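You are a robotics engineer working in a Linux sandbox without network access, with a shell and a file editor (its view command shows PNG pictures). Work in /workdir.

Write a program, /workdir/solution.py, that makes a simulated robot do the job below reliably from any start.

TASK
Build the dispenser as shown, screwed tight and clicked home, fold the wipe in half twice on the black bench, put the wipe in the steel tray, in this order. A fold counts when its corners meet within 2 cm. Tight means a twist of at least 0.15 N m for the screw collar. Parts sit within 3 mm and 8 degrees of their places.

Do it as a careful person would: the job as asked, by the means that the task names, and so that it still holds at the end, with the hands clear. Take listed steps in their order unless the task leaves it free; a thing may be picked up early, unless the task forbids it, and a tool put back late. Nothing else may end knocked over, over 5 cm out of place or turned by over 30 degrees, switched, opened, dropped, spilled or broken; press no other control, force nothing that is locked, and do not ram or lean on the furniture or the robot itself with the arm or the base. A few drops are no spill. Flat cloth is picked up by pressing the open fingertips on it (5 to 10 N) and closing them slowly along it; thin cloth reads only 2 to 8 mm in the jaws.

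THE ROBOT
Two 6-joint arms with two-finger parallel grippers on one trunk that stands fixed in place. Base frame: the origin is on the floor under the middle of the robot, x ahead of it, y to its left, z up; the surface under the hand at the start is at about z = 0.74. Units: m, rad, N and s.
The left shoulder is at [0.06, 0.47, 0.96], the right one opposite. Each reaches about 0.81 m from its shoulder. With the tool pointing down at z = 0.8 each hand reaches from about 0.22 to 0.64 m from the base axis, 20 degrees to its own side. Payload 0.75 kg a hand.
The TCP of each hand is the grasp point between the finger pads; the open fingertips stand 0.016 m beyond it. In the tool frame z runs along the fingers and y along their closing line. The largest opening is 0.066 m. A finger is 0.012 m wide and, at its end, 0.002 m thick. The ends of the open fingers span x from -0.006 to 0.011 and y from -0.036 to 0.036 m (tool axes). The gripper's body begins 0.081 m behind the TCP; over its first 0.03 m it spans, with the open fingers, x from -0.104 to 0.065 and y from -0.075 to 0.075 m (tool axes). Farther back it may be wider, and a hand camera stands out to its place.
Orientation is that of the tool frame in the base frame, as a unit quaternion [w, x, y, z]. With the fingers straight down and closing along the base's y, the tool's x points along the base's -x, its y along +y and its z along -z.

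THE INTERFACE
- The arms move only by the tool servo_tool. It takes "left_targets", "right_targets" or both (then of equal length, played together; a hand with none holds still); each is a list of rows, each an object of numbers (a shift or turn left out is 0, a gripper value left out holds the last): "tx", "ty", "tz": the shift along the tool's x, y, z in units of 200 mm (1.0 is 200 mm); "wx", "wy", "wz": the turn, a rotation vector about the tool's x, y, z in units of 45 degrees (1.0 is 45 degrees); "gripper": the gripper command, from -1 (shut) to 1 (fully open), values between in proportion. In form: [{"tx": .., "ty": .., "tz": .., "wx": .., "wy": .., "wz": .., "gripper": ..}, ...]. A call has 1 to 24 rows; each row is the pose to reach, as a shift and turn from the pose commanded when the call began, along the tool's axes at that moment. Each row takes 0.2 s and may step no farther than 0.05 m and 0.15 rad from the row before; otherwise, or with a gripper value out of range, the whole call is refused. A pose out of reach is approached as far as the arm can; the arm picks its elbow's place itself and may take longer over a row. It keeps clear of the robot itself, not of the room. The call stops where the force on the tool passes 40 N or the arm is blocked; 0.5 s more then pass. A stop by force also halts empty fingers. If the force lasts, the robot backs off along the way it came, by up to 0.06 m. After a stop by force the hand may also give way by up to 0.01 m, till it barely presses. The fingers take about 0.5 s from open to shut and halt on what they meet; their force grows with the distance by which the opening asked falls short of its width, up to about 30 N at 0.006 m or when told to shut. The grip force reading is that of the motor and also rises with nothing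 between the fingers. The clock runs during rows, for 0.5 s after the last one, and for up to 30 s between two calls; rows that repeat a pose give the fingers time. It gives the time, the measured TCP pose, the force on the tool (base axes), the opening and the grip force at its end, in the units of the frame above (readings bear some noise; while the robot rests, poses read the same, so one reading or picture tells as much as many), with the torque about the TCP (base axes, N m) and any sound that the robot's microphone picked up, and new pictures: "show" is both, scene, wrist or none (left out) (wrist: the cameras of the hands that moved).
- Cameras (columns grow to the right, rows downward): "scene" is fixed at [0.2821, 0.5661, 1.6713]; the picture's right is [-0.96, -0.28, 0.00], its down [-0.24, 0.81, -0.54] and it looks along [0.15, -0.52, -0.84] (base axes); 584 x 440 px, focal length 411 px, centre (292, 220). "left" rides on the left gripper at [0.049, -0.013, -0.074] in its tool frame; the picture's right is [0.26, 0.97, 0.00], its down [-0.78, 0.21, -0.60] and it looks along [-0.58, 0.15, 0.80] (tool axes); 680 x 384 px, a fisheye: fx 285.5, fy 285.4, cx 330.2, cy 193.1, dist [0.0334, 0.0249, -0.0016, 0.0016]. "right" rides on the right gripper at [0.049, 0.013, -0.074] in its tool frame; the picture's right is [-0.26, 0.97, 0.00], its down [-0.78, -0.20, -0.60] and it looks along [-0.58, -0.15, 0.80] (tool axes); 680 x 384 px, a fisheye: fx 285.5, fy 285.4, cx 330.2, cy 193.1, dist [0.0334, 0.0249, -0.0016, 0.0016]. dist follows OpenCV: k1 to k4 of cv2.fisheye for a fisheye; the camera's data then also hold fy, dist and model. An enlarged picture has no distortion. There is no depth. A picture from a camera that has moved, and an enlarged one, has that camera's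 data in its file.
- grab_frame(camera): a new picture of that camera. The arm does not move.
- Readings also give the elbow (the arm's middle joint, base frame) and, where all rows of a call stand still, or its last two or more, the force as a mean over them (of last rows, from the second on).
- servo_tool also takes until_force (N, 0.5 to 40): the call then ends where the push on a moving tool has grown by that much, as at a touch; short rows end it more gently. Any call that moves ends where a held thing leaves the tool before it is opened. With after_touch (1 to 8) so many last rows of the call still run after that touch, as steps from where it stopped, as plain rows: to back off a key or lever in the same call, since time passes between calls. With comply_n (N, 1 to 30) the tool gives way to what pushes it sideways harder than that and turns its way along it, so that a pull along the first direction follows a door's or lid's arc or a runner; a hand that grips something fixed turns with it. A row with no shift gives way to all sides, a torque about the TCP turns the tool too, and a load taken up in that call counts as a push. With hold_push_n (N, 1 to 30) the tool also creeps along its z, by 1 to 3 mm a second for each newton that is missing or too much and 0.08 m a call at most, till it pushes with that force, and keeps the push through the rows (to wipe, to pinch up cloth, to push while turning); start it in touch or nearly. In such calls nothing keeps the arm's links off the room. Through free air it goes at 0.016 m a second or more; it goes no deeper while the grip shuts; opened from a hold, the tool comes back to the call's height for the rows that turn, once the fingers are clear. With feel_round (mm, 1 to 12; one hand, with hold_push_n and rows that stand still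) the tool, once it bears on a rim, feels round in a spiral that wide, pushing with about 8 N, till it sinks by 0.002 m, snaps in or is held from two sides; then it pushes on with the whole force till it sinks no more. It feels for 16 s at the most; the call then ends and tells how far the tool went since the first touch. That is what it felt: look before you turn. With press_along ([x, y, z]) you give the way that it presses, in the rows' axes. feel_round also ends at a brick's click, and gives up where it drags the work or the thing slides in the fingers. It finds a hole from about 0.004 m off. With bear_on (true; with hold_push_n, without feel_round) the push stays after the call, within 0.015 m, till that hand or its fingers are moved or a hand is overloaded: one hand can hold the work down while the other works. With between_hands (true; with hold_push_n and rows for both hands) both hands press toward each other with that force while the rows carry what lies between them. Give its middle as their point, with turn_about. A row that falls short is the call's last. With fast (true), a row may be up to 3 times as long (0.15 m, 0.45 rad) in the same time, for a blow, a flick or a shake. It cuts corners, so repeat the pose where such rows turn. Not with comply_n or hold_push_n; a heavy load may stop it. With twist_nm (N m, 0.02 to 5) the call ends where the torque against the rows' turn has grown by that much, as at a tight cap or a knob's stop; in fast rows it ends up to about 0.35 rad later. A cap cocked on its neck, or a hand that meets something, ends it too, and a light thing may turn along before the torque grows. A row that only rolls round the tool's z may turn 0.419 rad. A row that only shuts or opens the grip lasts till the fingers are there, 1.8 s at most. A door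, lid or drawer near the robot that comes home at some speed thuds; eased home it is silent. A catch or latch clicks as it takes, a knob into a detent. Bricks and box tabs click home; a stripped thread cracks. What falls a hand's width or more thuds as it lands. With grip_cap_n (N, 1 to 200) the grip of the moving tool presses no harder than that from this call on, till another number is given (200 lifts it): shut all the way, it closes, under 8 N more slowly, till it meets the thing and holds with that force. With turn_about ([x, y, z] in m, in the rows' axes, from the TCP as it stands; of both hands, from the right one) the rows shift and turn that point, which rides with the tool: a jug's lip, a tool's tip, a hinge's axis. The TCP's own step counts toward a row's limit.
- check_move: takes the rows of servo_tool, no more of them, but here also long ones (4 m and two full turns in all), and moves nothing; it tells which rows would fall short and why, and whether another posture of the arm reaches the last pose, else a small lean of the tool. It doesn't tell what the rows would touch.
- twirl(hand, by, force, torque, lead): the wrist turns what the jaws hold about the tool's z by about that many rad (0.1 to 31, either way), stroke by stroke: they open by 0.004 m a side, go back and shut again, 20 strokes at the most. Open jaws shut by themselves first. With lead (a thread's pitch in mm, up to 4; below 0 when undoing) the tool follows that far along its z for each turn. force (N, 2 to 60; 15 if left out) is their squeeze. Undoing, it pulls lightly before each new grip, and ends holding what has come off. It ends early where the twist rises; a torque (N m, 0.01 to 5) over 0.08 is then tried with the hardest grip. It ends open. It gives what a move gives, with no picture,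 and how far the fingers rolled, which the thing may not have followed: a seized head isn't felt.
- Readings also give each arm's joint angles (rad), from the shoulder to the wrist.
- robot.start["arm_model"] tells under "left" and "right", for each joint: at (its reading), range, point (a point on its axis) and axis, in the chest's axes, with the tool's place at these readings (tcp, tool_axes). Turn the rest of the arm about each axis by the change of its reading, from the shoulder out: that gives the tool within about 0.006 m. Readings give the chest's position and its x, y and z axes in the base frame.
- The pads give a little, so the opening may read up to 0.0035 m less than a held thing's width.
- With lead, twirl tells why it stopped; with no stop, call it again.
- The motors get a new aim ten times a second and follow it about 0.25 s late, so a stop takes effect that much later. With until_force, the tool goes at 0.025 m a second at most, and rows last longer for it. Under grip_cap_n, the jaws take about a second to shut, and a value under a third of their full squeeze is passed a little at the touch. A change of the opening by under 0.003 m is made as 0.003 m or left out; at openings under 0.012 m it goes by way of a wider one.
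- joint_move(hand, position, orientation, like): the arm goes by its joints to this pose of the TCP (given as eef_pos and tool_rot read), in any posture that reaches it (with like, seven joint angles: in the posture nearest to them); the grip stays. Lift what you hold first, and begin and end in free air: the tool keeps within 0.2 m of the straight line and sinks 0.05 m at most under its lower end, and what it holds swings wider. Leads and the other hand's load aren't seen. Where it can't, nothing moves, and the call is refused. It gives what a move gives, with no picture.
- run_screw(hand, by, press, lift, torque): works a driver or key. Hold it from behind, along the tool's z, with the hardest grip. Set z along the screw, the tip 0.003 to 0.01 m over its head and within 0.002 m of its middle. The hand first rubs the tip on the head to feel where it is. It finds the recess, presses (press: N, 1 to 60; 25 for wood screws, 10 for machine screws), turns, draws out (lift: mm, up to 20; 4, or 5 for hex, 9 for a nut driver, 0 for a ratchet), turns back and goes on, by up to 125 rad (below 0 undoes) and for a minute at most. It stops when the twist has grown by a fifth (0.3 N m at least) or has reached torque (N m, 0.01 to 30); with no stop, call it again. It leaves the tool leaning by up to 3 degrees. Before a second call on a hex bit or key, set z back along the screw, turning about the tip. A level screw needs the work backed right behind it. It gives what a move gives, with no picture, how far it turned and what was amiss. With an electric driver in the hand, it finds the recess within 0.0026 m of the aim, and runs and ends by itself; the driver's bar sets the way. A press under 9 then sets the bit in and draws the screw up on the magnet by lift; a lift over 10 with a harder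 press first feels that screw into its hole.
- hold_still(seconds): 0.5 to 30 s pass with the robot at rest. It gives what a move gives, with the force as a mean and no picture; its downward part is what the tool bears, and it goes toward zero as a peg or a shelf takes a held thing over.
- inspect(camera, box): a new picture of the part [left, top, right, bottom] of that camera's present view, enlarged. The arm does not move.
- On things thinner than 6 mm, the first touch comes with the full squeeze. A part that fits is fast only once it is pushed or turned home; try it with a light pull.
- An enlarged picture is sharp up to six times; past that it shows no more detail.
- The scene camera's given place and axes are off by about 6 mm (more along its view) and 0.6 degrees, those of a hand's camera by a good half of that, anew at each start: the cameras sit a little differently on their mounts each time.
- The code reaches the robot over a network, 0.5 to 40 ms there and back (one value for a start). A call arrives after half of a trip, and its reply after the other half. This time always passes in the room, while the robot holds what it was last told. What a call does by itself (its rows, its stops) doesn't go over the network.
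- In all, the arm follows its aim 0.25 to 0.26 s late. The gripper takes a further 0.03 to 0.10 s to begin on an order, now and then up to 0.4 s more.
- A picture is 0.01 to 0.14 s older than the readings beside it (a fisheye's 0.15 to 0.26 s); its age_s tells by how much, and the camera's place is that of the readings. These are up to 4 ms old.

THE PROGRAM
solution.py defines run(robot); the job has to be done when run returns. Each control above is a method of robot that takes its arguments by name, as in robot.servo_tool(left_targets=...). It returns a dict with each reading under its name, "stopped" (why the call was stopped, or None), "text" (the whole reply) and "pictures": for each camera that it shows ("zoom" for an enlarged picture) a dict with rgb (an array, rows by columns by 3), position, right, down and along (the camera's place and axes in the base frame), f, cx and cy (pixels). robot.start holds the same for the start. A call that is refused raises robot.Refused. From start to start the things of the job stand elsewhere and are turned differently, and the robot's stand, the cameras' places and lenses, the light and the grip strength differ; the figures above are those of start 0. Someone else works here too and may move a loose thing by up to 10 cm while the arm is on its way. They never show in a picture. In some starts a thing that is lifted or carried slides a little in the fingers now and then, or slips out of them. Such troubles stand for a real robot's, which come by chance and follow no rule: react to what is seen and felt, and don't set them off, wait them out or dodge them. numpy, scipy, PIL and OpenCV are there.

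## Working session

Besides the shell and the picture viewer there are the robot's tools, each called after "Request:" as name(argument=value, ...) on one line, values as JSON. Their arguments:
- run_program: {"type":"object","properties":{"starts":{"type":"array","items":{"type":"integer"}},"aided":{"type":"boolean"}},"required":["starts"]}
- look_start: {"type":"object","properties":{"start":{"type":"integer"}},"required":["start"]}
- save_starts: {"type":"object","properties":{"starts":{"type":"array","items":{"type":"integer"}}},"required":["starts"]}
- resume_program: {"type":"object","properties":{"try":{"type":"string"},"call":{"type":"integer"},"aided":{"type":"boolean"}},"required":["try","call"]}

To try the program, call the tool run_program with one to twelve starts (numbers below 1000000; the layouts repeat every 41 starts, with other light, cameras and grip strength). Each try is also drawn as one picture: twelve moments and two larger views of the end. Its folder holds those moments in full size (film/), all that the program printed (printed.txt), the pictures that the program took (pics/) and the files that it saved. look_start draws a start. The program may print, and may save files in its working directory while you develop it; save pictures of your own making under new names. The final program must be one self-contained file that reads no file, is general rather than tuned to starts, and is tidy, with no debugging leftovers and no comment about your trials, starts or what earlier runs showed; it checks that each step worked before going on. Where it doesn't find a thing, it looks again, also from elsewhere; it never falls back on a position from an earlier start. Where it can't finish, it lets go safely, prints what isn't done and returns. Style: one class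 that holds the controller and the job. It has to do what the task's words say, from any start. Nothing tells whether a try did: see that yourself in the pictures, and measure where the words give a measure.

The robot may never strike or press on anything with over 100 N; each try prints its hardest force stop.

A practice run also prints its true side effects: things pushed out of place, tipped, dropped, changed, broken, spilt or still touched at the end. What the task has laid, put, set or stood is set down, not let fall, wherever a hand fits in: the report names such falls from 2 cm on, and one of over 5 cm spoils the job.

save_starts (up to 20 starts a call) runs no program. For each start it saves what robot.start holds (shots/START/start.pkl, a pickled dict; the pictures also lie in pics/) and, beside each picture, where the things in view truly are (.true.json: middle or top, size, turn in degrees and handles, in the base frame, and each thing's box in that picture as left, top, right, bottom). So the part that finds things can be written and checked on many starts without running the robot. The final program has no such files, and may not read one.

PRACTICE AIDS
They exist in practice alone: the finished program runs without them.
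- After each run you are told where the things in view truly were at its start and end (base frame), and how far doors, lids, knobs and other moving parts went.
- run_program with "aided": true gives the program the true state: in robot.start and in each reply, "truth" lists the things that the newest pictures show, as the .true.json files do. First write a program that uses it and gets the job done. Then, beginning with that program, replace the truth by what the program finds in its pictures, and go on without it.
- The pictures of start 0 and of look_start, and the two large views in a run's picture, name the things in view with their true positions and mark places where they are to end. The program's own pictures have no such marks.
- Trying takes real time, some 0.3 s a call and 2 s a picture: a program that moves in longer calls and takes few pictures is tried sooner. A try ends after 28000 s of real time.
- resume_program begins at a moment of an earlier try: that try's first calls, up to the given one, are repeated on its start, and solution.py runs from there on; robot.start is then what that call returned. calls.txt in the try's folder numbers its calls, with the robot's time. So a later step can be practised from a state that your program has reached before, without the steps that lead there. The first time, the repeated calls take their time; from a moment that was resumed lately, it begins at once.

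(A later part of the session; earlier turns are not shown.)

Request:
run_program(starts=[0,3,16,8,13,11,12,14,47,1,2,19], aided=true)

```text
start 0: the program ran to its end; ended at 472 s after 261 calls; force stops 0; side effects: none; picture: runs/036_start0/film.png
truly, at the start (base frame, m): dispenser bottle middle [0.59, 0.209, 0.783], turned -68.0 degrees; dispenser pump middle [0.66, 0.358, 0.752], turned 157.0 degrees; travel lock sleeve middle [0.44, 0.381, 0.752], turned -84.0 degrees; screw collar middle [0.506, 0.38, 0.747], turned -166.0 degrees; pump dish middle [0.322, 0.244, 0.75], turned 137.0 degrees; dust cover middle [0.355, 0.378, 0.747], turned -147.0 degrees; wipe middle [0.456, -0.036, 0.74], its own corners [[0.306, 0.127, 0.741], [0.294, -0.175, 0.741], [0.597, -0.193, 0.741], [0.609, 0.11, 0.741]], 100% lying open; black bench top [0.602, 0.0, 0.74], turned -90.0 degrees; tray top [0.46, -0.335, 0.744], turned -90.0 degrees; steel tray middle [0.46, -0.335, 0.751], turned -90.0 degrees; pump stand middle [0.585, 0.39, 0.779], turned -90.0 degrees
truly, at the end (base frame, m): dispenser bottle middle [0.59, 0.209, 0.783], turned -68.0 degrees; dispenser pump middle [0.66, 0.358, 0.752], turned 157.0 degrees; travel lock sleeve middle [0.44, 0.381, 0.752], turned -84.0 degrees; screw collar middle [0.506, 0.38, 0.747], turned -166.0 degrees; pump dish middle [0.322, 0.244, 0.75], turned 137.0 degrees; wipe middle [0.455, -0.328, 0.75], its own corners [[0.502, -0.249, 0.745], [0.505, -0.237, 0.754], [0.509, -0.236, 0.754], [0.501, -0.246, 0.745]], 27% lying open; black bench top [0.602, 0.0, 0.74], turned -90.0 degrees; tray top [0.46, -0.335, 0.744], turned -90.0 degrees; steel tray middle [0.46, -0.335, 0.751], turned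 -90.0 degrees; pump stand middle [0.585, 0.39, 0.779], turned -90.0 degrees
Trying again: the wipe is not in the tray.
                ~~~~~~~~~~~~~~^^
  File "solution.py", line 1607, in find_wipe
    raise Unfinished("the wipe doesn't lie flat and square")
<run_path>.Unfinished: the wipe doesn't lie flat and square

start 3: the program ran to its end; ended at 390 s after 214 calls; force stops 0; side effects: none; picture: runs/036_start3/film.png
truly, at the start (base frame, m): dispenser bottle middle [0.486, 0.415, 0.783], turned -89.0 degrees; dispenser pump middle [0.337, 0.498, 0.752], turned -64.0 degrees; travel lock sleeve middle [0.341, 0.177, 0.752], turned 51.0 degrees; screw collar middle [0.372, 0.236, 0.747], turned 82.0 degrees; pump dish middle [0.353, 0.363, 0.75], turned -86.0 degrees; dust cover middle [0.573, 0.193, 0.747], turned -78.0 degrees; wipe middle [0.487, -0.019, 0.74], its own corners [[0.327, 0.135, 0.741], [0.334, -0.167, 0.741], [0.637, -0.167, 0.741], [0.631, 0.136, 0.741]], 100% lying open; black bench top [0.602, 0.0, 0.74], turned -90.0 degrees; tray top [0.46, -0.335, 0.744], turned -90.0 degrees; steel tray middle [0.46, -0.335, 0.751], turned -90.0 degrees; pump stand middle [0.585, 0.39, 0.779], turned -90.0 degrees
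truly, at the end (base frame, m): dispenser bottle middle [0.486, 0.415, 0.783], turned -89.0 degrees; dispenser pump middle [0.337, 0.498, 0.752], turned -64.0 degrees; travel lock sleeve middle [0.341, 0.177, 0.752], turned 51.0 degrees; screw collar middle [0.372, 0.236, 0.747], turned 82.0 degrees; pump dish middle [0.353, 0.363, 0.75], turned -86.0 degrees; dust cover middle [0.573, 0.193, 0.747], turned -78.0 degrees; wipe middle [0.464, -0.328, 0.749], its own corners [[0.421, -0.244, 0.76], [0.434, -0.228, 0.763], [0.436, -0.238, 0.758], [0.426, -0.244, 0.747]], 27% lying open; tray top [0.46, -0.335, 0.744], turned -90.0 degrees; steel tray middle [0.46, -0.335, 0.751], turned -90.0 degrees; pump stand middle [0.585, 0.39, 0.779], turned -90.0 degrees
Trying again: the wipe is not in the tray.
                ~~~~~~~~~~~~~~^^
  File "solution.py", line 1607, in find_wipe
    raise Unfinished("the wipe doesn't lie flat and square")
<run_path>.Unfinished: the wipe doesn't lie flat and square

start 16: the program ran to its end; ended at 443 s after 246 calls; force stops 0; side effects: none; picture: runs/036_start16/film.png
truly, at the start (base frame, m): dispenser bottle middle [0.69, 0.467, 0.783], turned 1.0 degrees; dispenser pump middle [0.349, 0.534, 0.752], turned 19.0 degrees; travel lock sleeve middle [0.596, 0.204, 0.752], turned -46.0 degrees; screw collar middle [0.377, 0.346, 0.747], turned 109.0 degrees; pump dish middle [0.306, 0.214, 0.75], turned -11.0 degrees; dust cover middle [0.674, 0.102, 0.747], turned 24.0 degrees; wipe middle [0.485, -0.025, 0.74], its own corners [[0.328, 0.132, 0.741], [0.329, -0.171, 0.741], [0.633, -0.175, 0.741], [0.631, 0.127, 0.741]], 100% lying open; black bench top [0.602, 0.0, 0.74], turned -90.0 degrees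; tray top [0.46, -0.335, 0.744], turned -90.0 degrees; pump stand middle [0.585, 0.39, 0.779], turned -90.0 degrees; steel tray middle [0.46, -0.335, 0.751], turned -90.0 degrees
truly, at the end (base frame, m): dispenser bottle middle [0.69, 0.467, 0.783], turned 1.0 degrees; dispenser pump middle [0.349, 0.534, 0.752], turned 19.0 degrees; travel lock sleeve middle [0.596, 0.204, 0.752], turned -46.0 degrees; screw collar middle [0.377, 0.346, 0.747], turned 109.0 degrees; pump dish middle [0.306, 0.214, 0.75], turned -11.0 degrees; dust cover middle [0.674, 0.102, 0.747], turned 24.0 degrees; wipe middle [0.454, -0.336, 0.75], its own corners [[0.497, -0.257, 0.745], [0.519, -0.247, 0.761], [0.521, -0.252, 0.759], [0.491, -0.257, 0.745]], 27% lying open; tray top [0.46, -0.335, 0.744], turned -90.0 degrees; steel tray middle [0.46, -0.335, 0.751], turned -90.0 degrees; pump stand middle [0.585, 0.39, 0.779], turned -90.0 degrees
Trying again: the wipe is not in the tray.
                ~~~~~~~~~~~~~~^^
  File "solution.py", line 1607, in find_wipe
    raise Unfinished("the wipe doesn't lie flat and square")
<run_path>.Unfinished: the wipe doesn't lie flat and square

start 8: the program ran to its end; ended at 262 s after 140 calls; force stops 0; side effects: none; picture: runs/036_start8/film.png
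truly, at the start (base frame, m): dispenser bottle middle [0.318, 0.523, 0.783], turned 151.0 degrees; dispenser pump middle [0.603, 0.219, 0.752], turned 102.0 degrees; travel lock sleeve middle [0.605, 0.166, 0.752], turned 161.0 degrees; screw collar middle [0.308, 0.219, 0.747], turned 142.0 degrees; pump dish middle [0.623, 0.351, 0.75], turned -85.0 degrees; dust cover middle [0.41, 0.448, 0.747], turned 9.0 degrees; wipe middle [0.386, 0.023, 0.74], its own corners [[0.211, 0.16, 0.741], [0.248, -0.14, 0.741], [0.551, -0.109, 0.741], [0.513, 0.192, 0.741]], 100% lying open; black bench top [0.552, 0.05, 0.74], turned -90.0 degrees; tray top [0.41, -0.285, 0.744], turned -90.0 degrees; steel tray middle [0.41, -0.285, 0.751], turned -90.0 degrees; pump stand middle [0.535, 0.44, 0.779], turned -90.0 degrees
truly, at the end (base frame, m): dispenser bottle middle [0.318, 0.523, 0.783], turned 151.0 degrees; dispenser pump middle [0.603, 0.219, 0.752], turned 102.0 degrees; travel lock sleeve middle [0.605, 0.166, 0.752], turned 161.0 degrees; screw collar middle [0.308, 0.219, 0.747], turned 142.0 degrees; pump dish middle [0.623, 0.351, 0.75], turned -85.0 degrees; dust cover middle [0.41, 0.448, 0.747], turned 9.0 degrees; wipe middle [0.489, 0.01, 0.743], its own corners [[0.58, 0.136, 0.741], [0.322, -0.003, 0.741], [0.334, 0.03, 0.741], [0.619, 0.126, 0.741]], 53% lying open; black bench top [0.552, 0.05, 0.74], turned -90.0 degrees; tray top [0.41, -0.285, 0.744], turned -90.0 degrees; steel tray middle [0.41, -0.285, 0.751], turned -90.0 degrees
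Trying again: a corner of the wipe is not where it was.
Trying again: a corner of the wipe is not where it was.
nd',j.wc,0.13)
    ~~~~~~~~~^^^^^^^^^^^^^^^^^^^^^^^^
  File "solution.py", line 1200, in persist
    raise Unfinished(mishap) from None
<run_path>.Unfinished: a corner of the wipe is not where it was

start 13: the program ran to its end; ended at 457 s after 256 calls; force stops 0; side effects: none; picture: runs/036_start13/film.png
truly, at the start (base frame, m): dispenser bottle middle [0.567, 0.309, 0.783], turned 61.0 degrees; dispenser pump middle [0.657, 0.096, 0.752], turned 50.0 degrees; travel lock sleeve middle [0.425, 0.389, 0.752], turned 105.0 degrees; screw collar middle [0.656, 0.394, 0.747], turned 179.0 degrees; pump dish middle [0.446, 0.088, 0.75], turned -73.0 degrees; dust cover middle [0.434, 0.177, 0.747], turned -101.0 degrees; wipe middle [0.525, -0.128, 0.74], its own corners [[0.361, 0.021, 0.741], [0.376, -0.281, 0.741], [0.68, -0.271, 0.741], [0.664, 0.031, 0.741]], 100% lying open; black bench top [0.702, -0.1, 0.74], turned -90.0 degrees; tray top [0.56, -0.435, 0.744], turned -90.0 degrees; brass thumb nut middle [0.515, 0.915, 0.748], turned -90.0 degrees; plug-in silencer middle [0.65, 0.812, 0.766], turned -90.0 degrees; suction cup middle [0.65, 0.856, 0.768], turned -90.0 degrees; suction cup middle [0.65, 0.902, 0.768], turned -90.0 degrees
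truly, at the end (base frame, m): dispenser bottle middle [0.567, 0.309, 0.783], turned 61.0 degrees; dispenser pump middle [0.657, 0.096, 0.752], turned 50.0 degrees; screw collar middle [0.656, 0.394, 0.747], turned 179.0 degrees; pump dish middle [0.435, 0.09, 0.75], turned -66.0 degrees; dust cover middle [0.434, 0.177, 0.747], turned -101.0 degrees; wipe middle [0.55, -0.429, 0.749], its own corners [[0.597, -0.349, 0.747], [0.608, -0.338, 0.75], [0.608, -0.34, 0.751], [0.596, -0.351, 0.745]], 27% lying open; black bench top [0.702, -0.1, 0.74], turned -90.0 degrees; tray top [0.56, -0.435, 0.744], turned -90.0 degrees; steel tray middle [0.56, -0.435, 0.751], turned -90.0 degrees; pump stand middle [0.685, 0.29, 0.779], turned -90.0 degrees
Trying again: the wipe is not in the tray.
                ~~~~~~~~~~~~~~^^
  File "solution.py", line 1607, in find_wipe
    raise Unfinished("the wipe doesn't lie flat and square")
<run_path>.Unfinished: the wipe doesn't lie flat and square

start 11: the program ran to its end; ended at 463 s after 247 calls; force stops 4, the hardest at 43 N; side effects: none; picture: runs/036_start11/film.png
truly, at the start (base frame, m): dispenser bottle middle [0.411, 0.273, 0.783], turned 89.0 degrees; dispenser pump middle [0.558, 0.361, 0.752], turned -143.0 degrees; travel lock sleeve middle [0.418, 0.402, 0.752], turned 121.0 degrees; screw collar middle [0.262, 0.328, 0.747], turned 177.0 degrees; pump dish middle [0.326, 0.084, 0.75], turned 161.0 degrees; dust cover middle [0.329, 0.224, 0.747], turned -159.0 degrees; wipe middle [0.466, -0.102, 0.74], its own corners [[0.312, 0.058, 0.741], [0.307, -0.245, 0.741], [0.611, -0.255, 0.741], [0.615, 0.047, 0.741]], 100% lying open; black bench top [0.552, -0.1, 0.74], turned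 -90.0 degrees; tray top [0.41, -0.435, 0.744], turned -90.0 degrees; steel tray middle [0.41, -0.435, 0.751], turned -90.0 degrees; pump stand middle [0.535, 0.29, 0.779], turned -90.0 degrees
truly, at the end (base frame, m): dispenser bottle middle [0.411, 0.273, 0.783], turned 89.0 degrees; dispenser pump middle [0.558, 0.361, 0.752], turned -143.0 degrees; travel lock sleeve middle [0.418, 0.402, 0.752], turned 121.0 degrees; screw collar middle [0.262, 0.328, 0.747], turned 177.0 degrees; pump dish middle [0.323, 0.087, 0.75], turned 162.0 degrees; dust cover middle [0.329, 0.224, 0.747], turned -159.0 degrees; wipe middle [0.405, -0.429, 0.753], its own corners [[0.425, -0.336, 0.754], [0.445, -0.341, 0.746], [0.46, -0.332, 0.745], [0.448, -0.348, 0.753]], 24% lying open; black bench top [0.552, -0.1, 0.74], turned -90.0 degrees; tray top [0.41, -0.435, 0.744], turned -90.0 degrees; steel tray middle [0.41, -0.435, 0.751], turned -90.0 degrees; pump stand middle [0.535, 0.29, 0.779], turned -90.0 degrees
Trying again: the wipe is not in the tray.
                ~~~~~~~~~~~~~~^^
  File "solution.py", line 1607, in find_wipe
    raise Unfinished("the wipe doesn't lie flat and square")
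<run_path>.Unfinished: the wipe doesn't lie flat and square

start 12: the program ran to its end; ended at 801 s after 458 calls; force stops 0; side effects: none; picture: runs/036_start12/film.png
truly, at the start (base frame, m): dispenser bottle middle [0.494, 0.25, 0.783], turned -178.0 degrees; dispenser pump middle [0.303, 0.319, 0.752], turned 6.0 degrees; travel lock sleeve middle [0.71, 0.486, 0.752], turned -83.0 degrees; screw collar middle [0.389, 0.546, 0.747], turned -62.0 degrees; pump dish middle [0.483, 0.534, 0.75], turned -106.0 degrees; dust cover middle [0.359, 0.46, 0.747], turned 134.0 degrees; wipe middle [0.375, 0.014, 0.74], its own corners [[0.203, 0.154, 0.741], [0.235, -0.147, 0.741], [0.537, -0.121, 0.741], [0.505, 0.18, 0.741]], 100% lying open; black bench top [0.552, 0.05, 0.74], turned -90.0 degrees; tray top [0.41, -0.285, 0.744], turned -90.0 degrees; pump stand middle [0.535, 0.44, 0.779], turned -90.0 degrees; steel tray middle [0.41, -0.285, 0.751], turned -90.0 degrees; dispenser leaflet middle [0.75, 0.123, 0.873], turned -95.0 degrees
truly, at the end (base frame, m): dispenser bottle middle [0.494, 0.25, 0.783], turned -178.0 degrees; dispenser pump middle [0.303, 0.319, 0.752], turned 6.0 degrees; travel lock sleeve middle [0.71, 0.486, 0.752], turned -83.0 degrees; screw collar middle [0.389, 0.546, 0.747], turned -62.0 degrees; pump dish middle [0.483, 0.534, 0.75], turned -106.0 degrees; dust cover middle [0.359, 0.46, 0.747], turned 134.0 degrees; wipe middle [0.441, 0.041, 0.743], its own corners [[0.597, 0.077, 0.741], [0.352, -0.098, 0.741], [0.404, -0.112, 0.741], [0.596, 0.098, 0.741]], 53% lying open; black bench top [0.552, 0.05, 0.74], turned -90.0 degrees; tray top [0.41, -0.285, 0.744], turned -90.0 degrees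; steel tray middle [0.41, -0.285, 0.751], turned -90.0 degrees; pump stand middle [0.535, 0.44, 0.779], turned -90.0 degrees; dispenser leaflet middle [0.75, 0.123, 0.873], turned -95.0 degrees
Trying again: a corner of the wipe is not where it was.
Trying again: a corner of the wipe is not where it was.
nd',j.wc,0.13)
    ~~~~~~~~~^^^^^^^^^^^^^^^^^^^^^^^^
  File "solution.py", line 1200, in persist
    raise Unfinished(mishap) from None
<run_path>.Unfinished: a corner of the wipe is not where it was

start 14: the program ran to its end; ended at 424 s after 244 calls; force stops 0; side effects: none; picture: runs/036_start14/film.png
truly, at the start (base frame, m): dispenser bottle middle [0.306, 0.151, 0.783], turned 109.0 degrees; dispenser pump middle [0.588, 0.098, 0.752], turned -45.0 degrees; travel lock sleeve middle [0.456, 0.375, 0.752], turned 160.0 degrees; screw collar middle [0.578, 0.156, 0.747], turned 71.0 degrees; pump dish middle [0.403, 0.11, 0.75], turned -37.0 degrees; dust cover middle [0.628, 0.421, 0.747], turned -109.0 degrees; wipe middle [0.51, -0.129, 0.74], its own corners [[0.363, 0.037, 0.741], [0.345, -0.265, 0.741], [0.648, -0.289, 0.741], [0.666, 0.013, 0.741]], 100% lying open; black bench top [0.602, -0.1, 0.74], turned -90.0 degrees; tray top [0.46, -0.435, 0.744], turned -90.0 degrees; steel tray middle [0.46, -0.435, 0.751], turned -90.0 degrees
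truly, at the end (base frame, m): dispenser bottle middle [0.306, 0.151, 0.783], turned 109.0 degrees; dispenser pump middle [0.575, 0.107, 0.752], turned -78.0 degrees; travel lock sleeve middle [0.456, 0.375, 0.752], turned 160.0 degrees; screw collar middle [0.578, 0.156, 0.747], turned 71.0 degrees; pump dish middle [0.403, 0.11, 0.75], turned -37.0 degrees; dust cover middle [0.628, 0.421, 0.747], turned -109.0 degrees; wipe middle [0.454, -0.428, 0.749], its own corners [[0.539, -0.358, 0.752], [0.433, -0.462, 0.746], [0.499, -0.341, 0.758], [0.494, -0.327, 0.767]], 31% lying open; black bench top [0.602, -0.1, 0.74], turned -90.0 degrees; tray top [0.46, -0.435, 0.744], turned -90.0 degrees; steel tray middle [0.46, -0.435, 0.751], turned -90.0 degrees; pump stand middle [0.585, 0.29, 0.779], turned -90.0 degrees
Trying again: the wipe is not in the tray.
                ~~~~~~~~~~~~~~^^
  File "solution.py", line 1607, in find_wipe
    raise Unfinished("the wipe doesn't lie flat and square")
<run_path>.Unfinished: the wipe doesn't lie flat and square

start 47: the program ran to its end; ended at 528 s after 294 calls; force stops 2, the hardest at 40 N; side effects: none; picture: runs/036_start47/film.png
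truly, at the start (base frame, m): dispenser bottle middle [0.418, 0.241, 0.783], turned 115.0 degrees; dispenser pump middle [0.494, 0.151, 0.753], turned -109.0 degrees; travel lock sleeve middle [0.506, 0.009, 0.752], turned 94.0 degrees; screw collar middle [0.525, 0.301, 0.747], turned -146.0 degrees; pump dish middle [0.373, 0.335, 0.75], turned -58.0 degrees; dust cover middle [0.564, 0.165, 0.747], turned -92.0 degrees; wipe middle [0.559, -0.193, 0.74], its own corners [[0.406, -0.032, 0.741], [0.399, -0.335, 0.741], [0.702, -0.348, 0.741], [0.71, -0.045, 0.741]], 100% lying open; black bench top [0.652, -0.15, 0.74], turned -90.0 degrees; tray top [0.51, -0.485, 0.744], turned -90.0 degrees; pump stand middle [0.635, 0.24, 0.779], turned -90.0 degrees
truly, at the end (base frame, m): dispenser bottle middle [0.418, 0.241, 0.783], turned 115.0 degrees; dispenser pump middle [0.494, 0.151, 0.753], turned -109.0 degrees; travel lock sleeve middle [0.506, 0.009, 0.752], turned 94.0 degrees; screw collar middle [0.525, 0.301, 0.747], turned -146.0 degrees; pump dish middle [0.373, 0.335, 0.75], turned -58.0 degrees; dust cover middle [0.564, 0.165, 0.747], turned -92.0 degrees; wipe middle [0.5, -0.481, 0.754], its own corners [[0.523, -0.385, 0.745], [0.559, -0.407, 0.747], [0.555, -0.386, 0.745], [0.507, -0.423, 0.748]], 24% lying open; black bench top [0.652, -0.15, 0.74], turned -90.0 degrees; tray top [0.51, -0.485, 0.744], turned -90.0 degrees; steel tray middle [0.51, -0.485, 0.751], turned -90.0 degrees; pump stand middle [0.635, 0.24, 0.779], turned -90.0 degrees; plug-in silencer middle [0.6, 0.762, 0.766], turned -90.0 degrees
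Trying again: the wipe is not in the tray.
                ~~~~~~~~~~~~~~^^
  File "solution.py", line 1607, in find_wipe
    raise Unfinished("the wipe doesn't lie flat and square")
<run_path>.Unfinished: the wipe doesn't lie flat and square

start 1: the program ran to its end; ended at 426 s after 235 calls; force stops 0; side effects: none; picture: runs/036_start1/film.png
truly, at the start (base frame, m): dispenser bottle middle [0.46, 0.356, 0.783], turned -137.0 degrees; dispenser pump middle [0.506, 0.121, 0.752], turned 75.0 degrees; travel lock sleeve middle [0.376, 0.367, 0.752], turned -98.0 degrees; screw collar middle [0.593, 0.171, 0.747], turned 10.0 degrees; pump dish middle [0.441, 0.437, 0.75], turned 75.0 degrees; dust cover middle [0.323, 0.267, 0.747], turned -163.0 degrees; wipe middle [0.436, -0.044, 0.74], its own corners [[0.286, 0.12, 0.741], [0.273, -0.183, 0.741], [0.577, -0.201, 0.741], [0.589, 0.101, 0.741]], 100% lying open; black bench top [0.602, 0.0, 0.74], turned -90.0 degrees; tray top [0.46, -0.335, 0.744], turned -90.0 degrees; pump stand middle [0.585, 0.39, 0.779], turned -90.0 degrees; steel tray middle [0.46, -0.335, 0.751], turned -90.0 degrees; dispenser leaflet middle [0.77, 0.227, 0.873], turned -81.0 degrees
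truly, at the end (base frame, m): dispenser bottle middle [0.46, 0.356, 0.783], turned -137.0 degrees; dispenser pump middle [0.472, 0.097, 0.752], turned 82.0 degrees; travel lock sleeve middle [0.376, 0.367, 0.752], turned -98.0 degrees; screw collar middle [0.593, 0.171, 0.747], turned 10.0 degrees; pump dish middle [0.441, 0.437, 0.75], turned 75.0 degrees; dust cover middle [0.323, 0.267, 0.747], turned -163.0 degrees; wipe middle [0.478, -0.333, 0.756], its own corners [[0.503, -0.268, 0.745], [0.522, -0.249, 0.745], [0.538, -0.236, 0.745], [0.413, -0.286, 0.762]], 23% lying open; black bench top [0.602, 0.0, 0.74], turned -90.0 degrees; tray top [0.46, -0.335, 0.744], turned -90.0 degrees; steel tray middle [0.46, -0.335, 0.751], turned -90.0 degrees; pump stand middle [0.585, 0.39, 0.779], turned -90.0 degrees
Trying again: the wipe is not in the tray.
                ~~~~~~~~~~~~~~^^
  File "solution.py", line 1607, in find_wipe
    raise Unfinished("the wipe doesn't lie flat and square")
<run_path>.Unfinished: the wipe doesn't lie flat and square

start 2: the program ran to its end; ended at 449 s after 247 calls; force stops 2, the hardest at 40 N; side effects: none; picture: runs/036_start2/film.png
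truly, at the start (base frame, m): dispenser bottle middle [0.442, 0.377, 0.783], turned 32.0 degrees; dispenser pump middle [0.581, 0.506, 0.752], turned 17.0 degrees; travel lock sleeve middle [0.431, 0.303, 0.752], turned -151.0 degrees; screw collar middle [0.703, 0.188, 0.747], turned -161.0 degrees; pump dish middle [0.419, 0.2, 0.75], turned -87.0 degrees; dust cover middle [0.746, 0.503, 0.747], turned 3.0 degrees; wipe middle [0.5, -0.026, 0.74], its own corners [[0.323, 0.108, 0.741], [0.365, -0.192, 0.741], [0.667, -0.155, 0.741], [0.625, 0.145, 0.741]], 100% lying open; black bench top [0.652, 0.0, 0.74], turned -90.0 degrees; tray top [0.51, -0.335, 0.744], turned -90.0 degrees; pump stand middle [0.635, 0.39, 0.779], turned -90.0 degrees
truly, at the end (base frame, m): dispenser bottle middle [0.442, 0.377, 0.783], turned 32.0 degrees; dispenser pump middle [0.581, 0.506, 0.752], turned 17.0 degrees; travel lock sleeve middle [0.431, 0.303, 0.752], turned -151.0 degrees; screw collar middle [0.703, 0.188, 0.747], turned -161.0 degrees; pump dish middle [0.419, 0.2, 0.75], turned -87.0 degrees; dust cover middle [0.746, 0.503, 0.747], turned 3.0 degrees; wipe middle [0.507, -0.331, 0.749], its own corners [[0.435, -0.264, 0.761], [0.453, -0.238, 0.754], [0.458, -0.244, 0.752], [0.458, -0.262, 0.745]], 28% lying open; black bench top [0.652, 0.0, 0.74], turned -90.0 degrees; tray top [0.51, -0.335, 0.744], turned -90.0 degrees; steel tray middle [0.51, -0.335, 0.751], turned -90.0 degrees; pump stand middle [0.635, 0.39, 0.779], turned -90.0 degrees
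Trying again: the wipe is not in the tray.
                ~~~~~~~~~~~~~~^^
  File "solution.py", line 1607, in find_wipe
    raise Unfinished("the wipe doesn't lie flat and square")
<run_path>.Unfinished: the wipe doesn't lie flat and square

start 19: the program ran to its end; ended at 458 s after 258 calls; force stops 1, the hardest at 40 N; side effects: none; picture: runs/036_start19/film.png
truly, at the start (base frame, m): dispenser bottle middle [0.361, 0.34, 0.783], turned -123.0 degrees; dispenser pump middle [0.552, 0.399, 0.752], turned -162.0 degrees; travel lock sleeve middle [0.66, 0.157, 0.752], turned 83.0 degrees; screw collar middle [0.471, 0.376, 0.747], turned -37.0 degrees; pump dish middle [0.46, 0.258, 0.75], turned -101.0 degrees; dust cover middle [0.647, 0.241, 0.747], turned 76.0 degrees; wipe middle [0.525, -0.056, 0.74], its own corners [[0.366, 0.099, 0.741], [0.37, -0.204, 0.741], [0.674, -0.205, 0.741], [0.67, 0.098, 0.741]], 100% lying open; black bench top [0.652, 0.0, 0.74], turned -90.0 degrees; pump stand middle [0.635, 0.39, 0.779], turned -90.0 degrees
truly, at the end (base frame, m): dispenser bottle middle [0.361, 0.34, 0.783], turned -123.0 degrees; dispenser pump middle [0.552, 0.399, 0.752], turned -162.0 degrees; screw collar middle [0.471, 0.376, 0.747], turned -37.0 degrees; pump dish middle [0.46, 0.258, 0.75], turned -101.0 degrees; dust cover middle [0.647, 0.241, 0.747], turned 76.0 degrees; wipe middle [0.51, -0.337, 0.751], its own corners [[0.555, -0.25, 0.751], [0.579, -0.256, 0.754], [0.583, -0.261, 0.753], [0.556, -0.258, 0.745]], 25% lying open; tray top [0.51, -0.335, 0.744], turned -90.0 degrees; steel tray middle [0.51, -0.335, 0.751], turned -90.0 degrees; pump stand middle [0.635, 0.39, 0.779], turned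 -90.0 degrees
Trying again: the wipe is not in the tray.
                ~~~~~~~~~~~~~~^^
  File "solution.py", line 1607, in find_wipe
    raise Unfinished("the wipe doesn't lie flat and square")
<run_path>.Unfinished: the wipe doesn't lie flat and square
```

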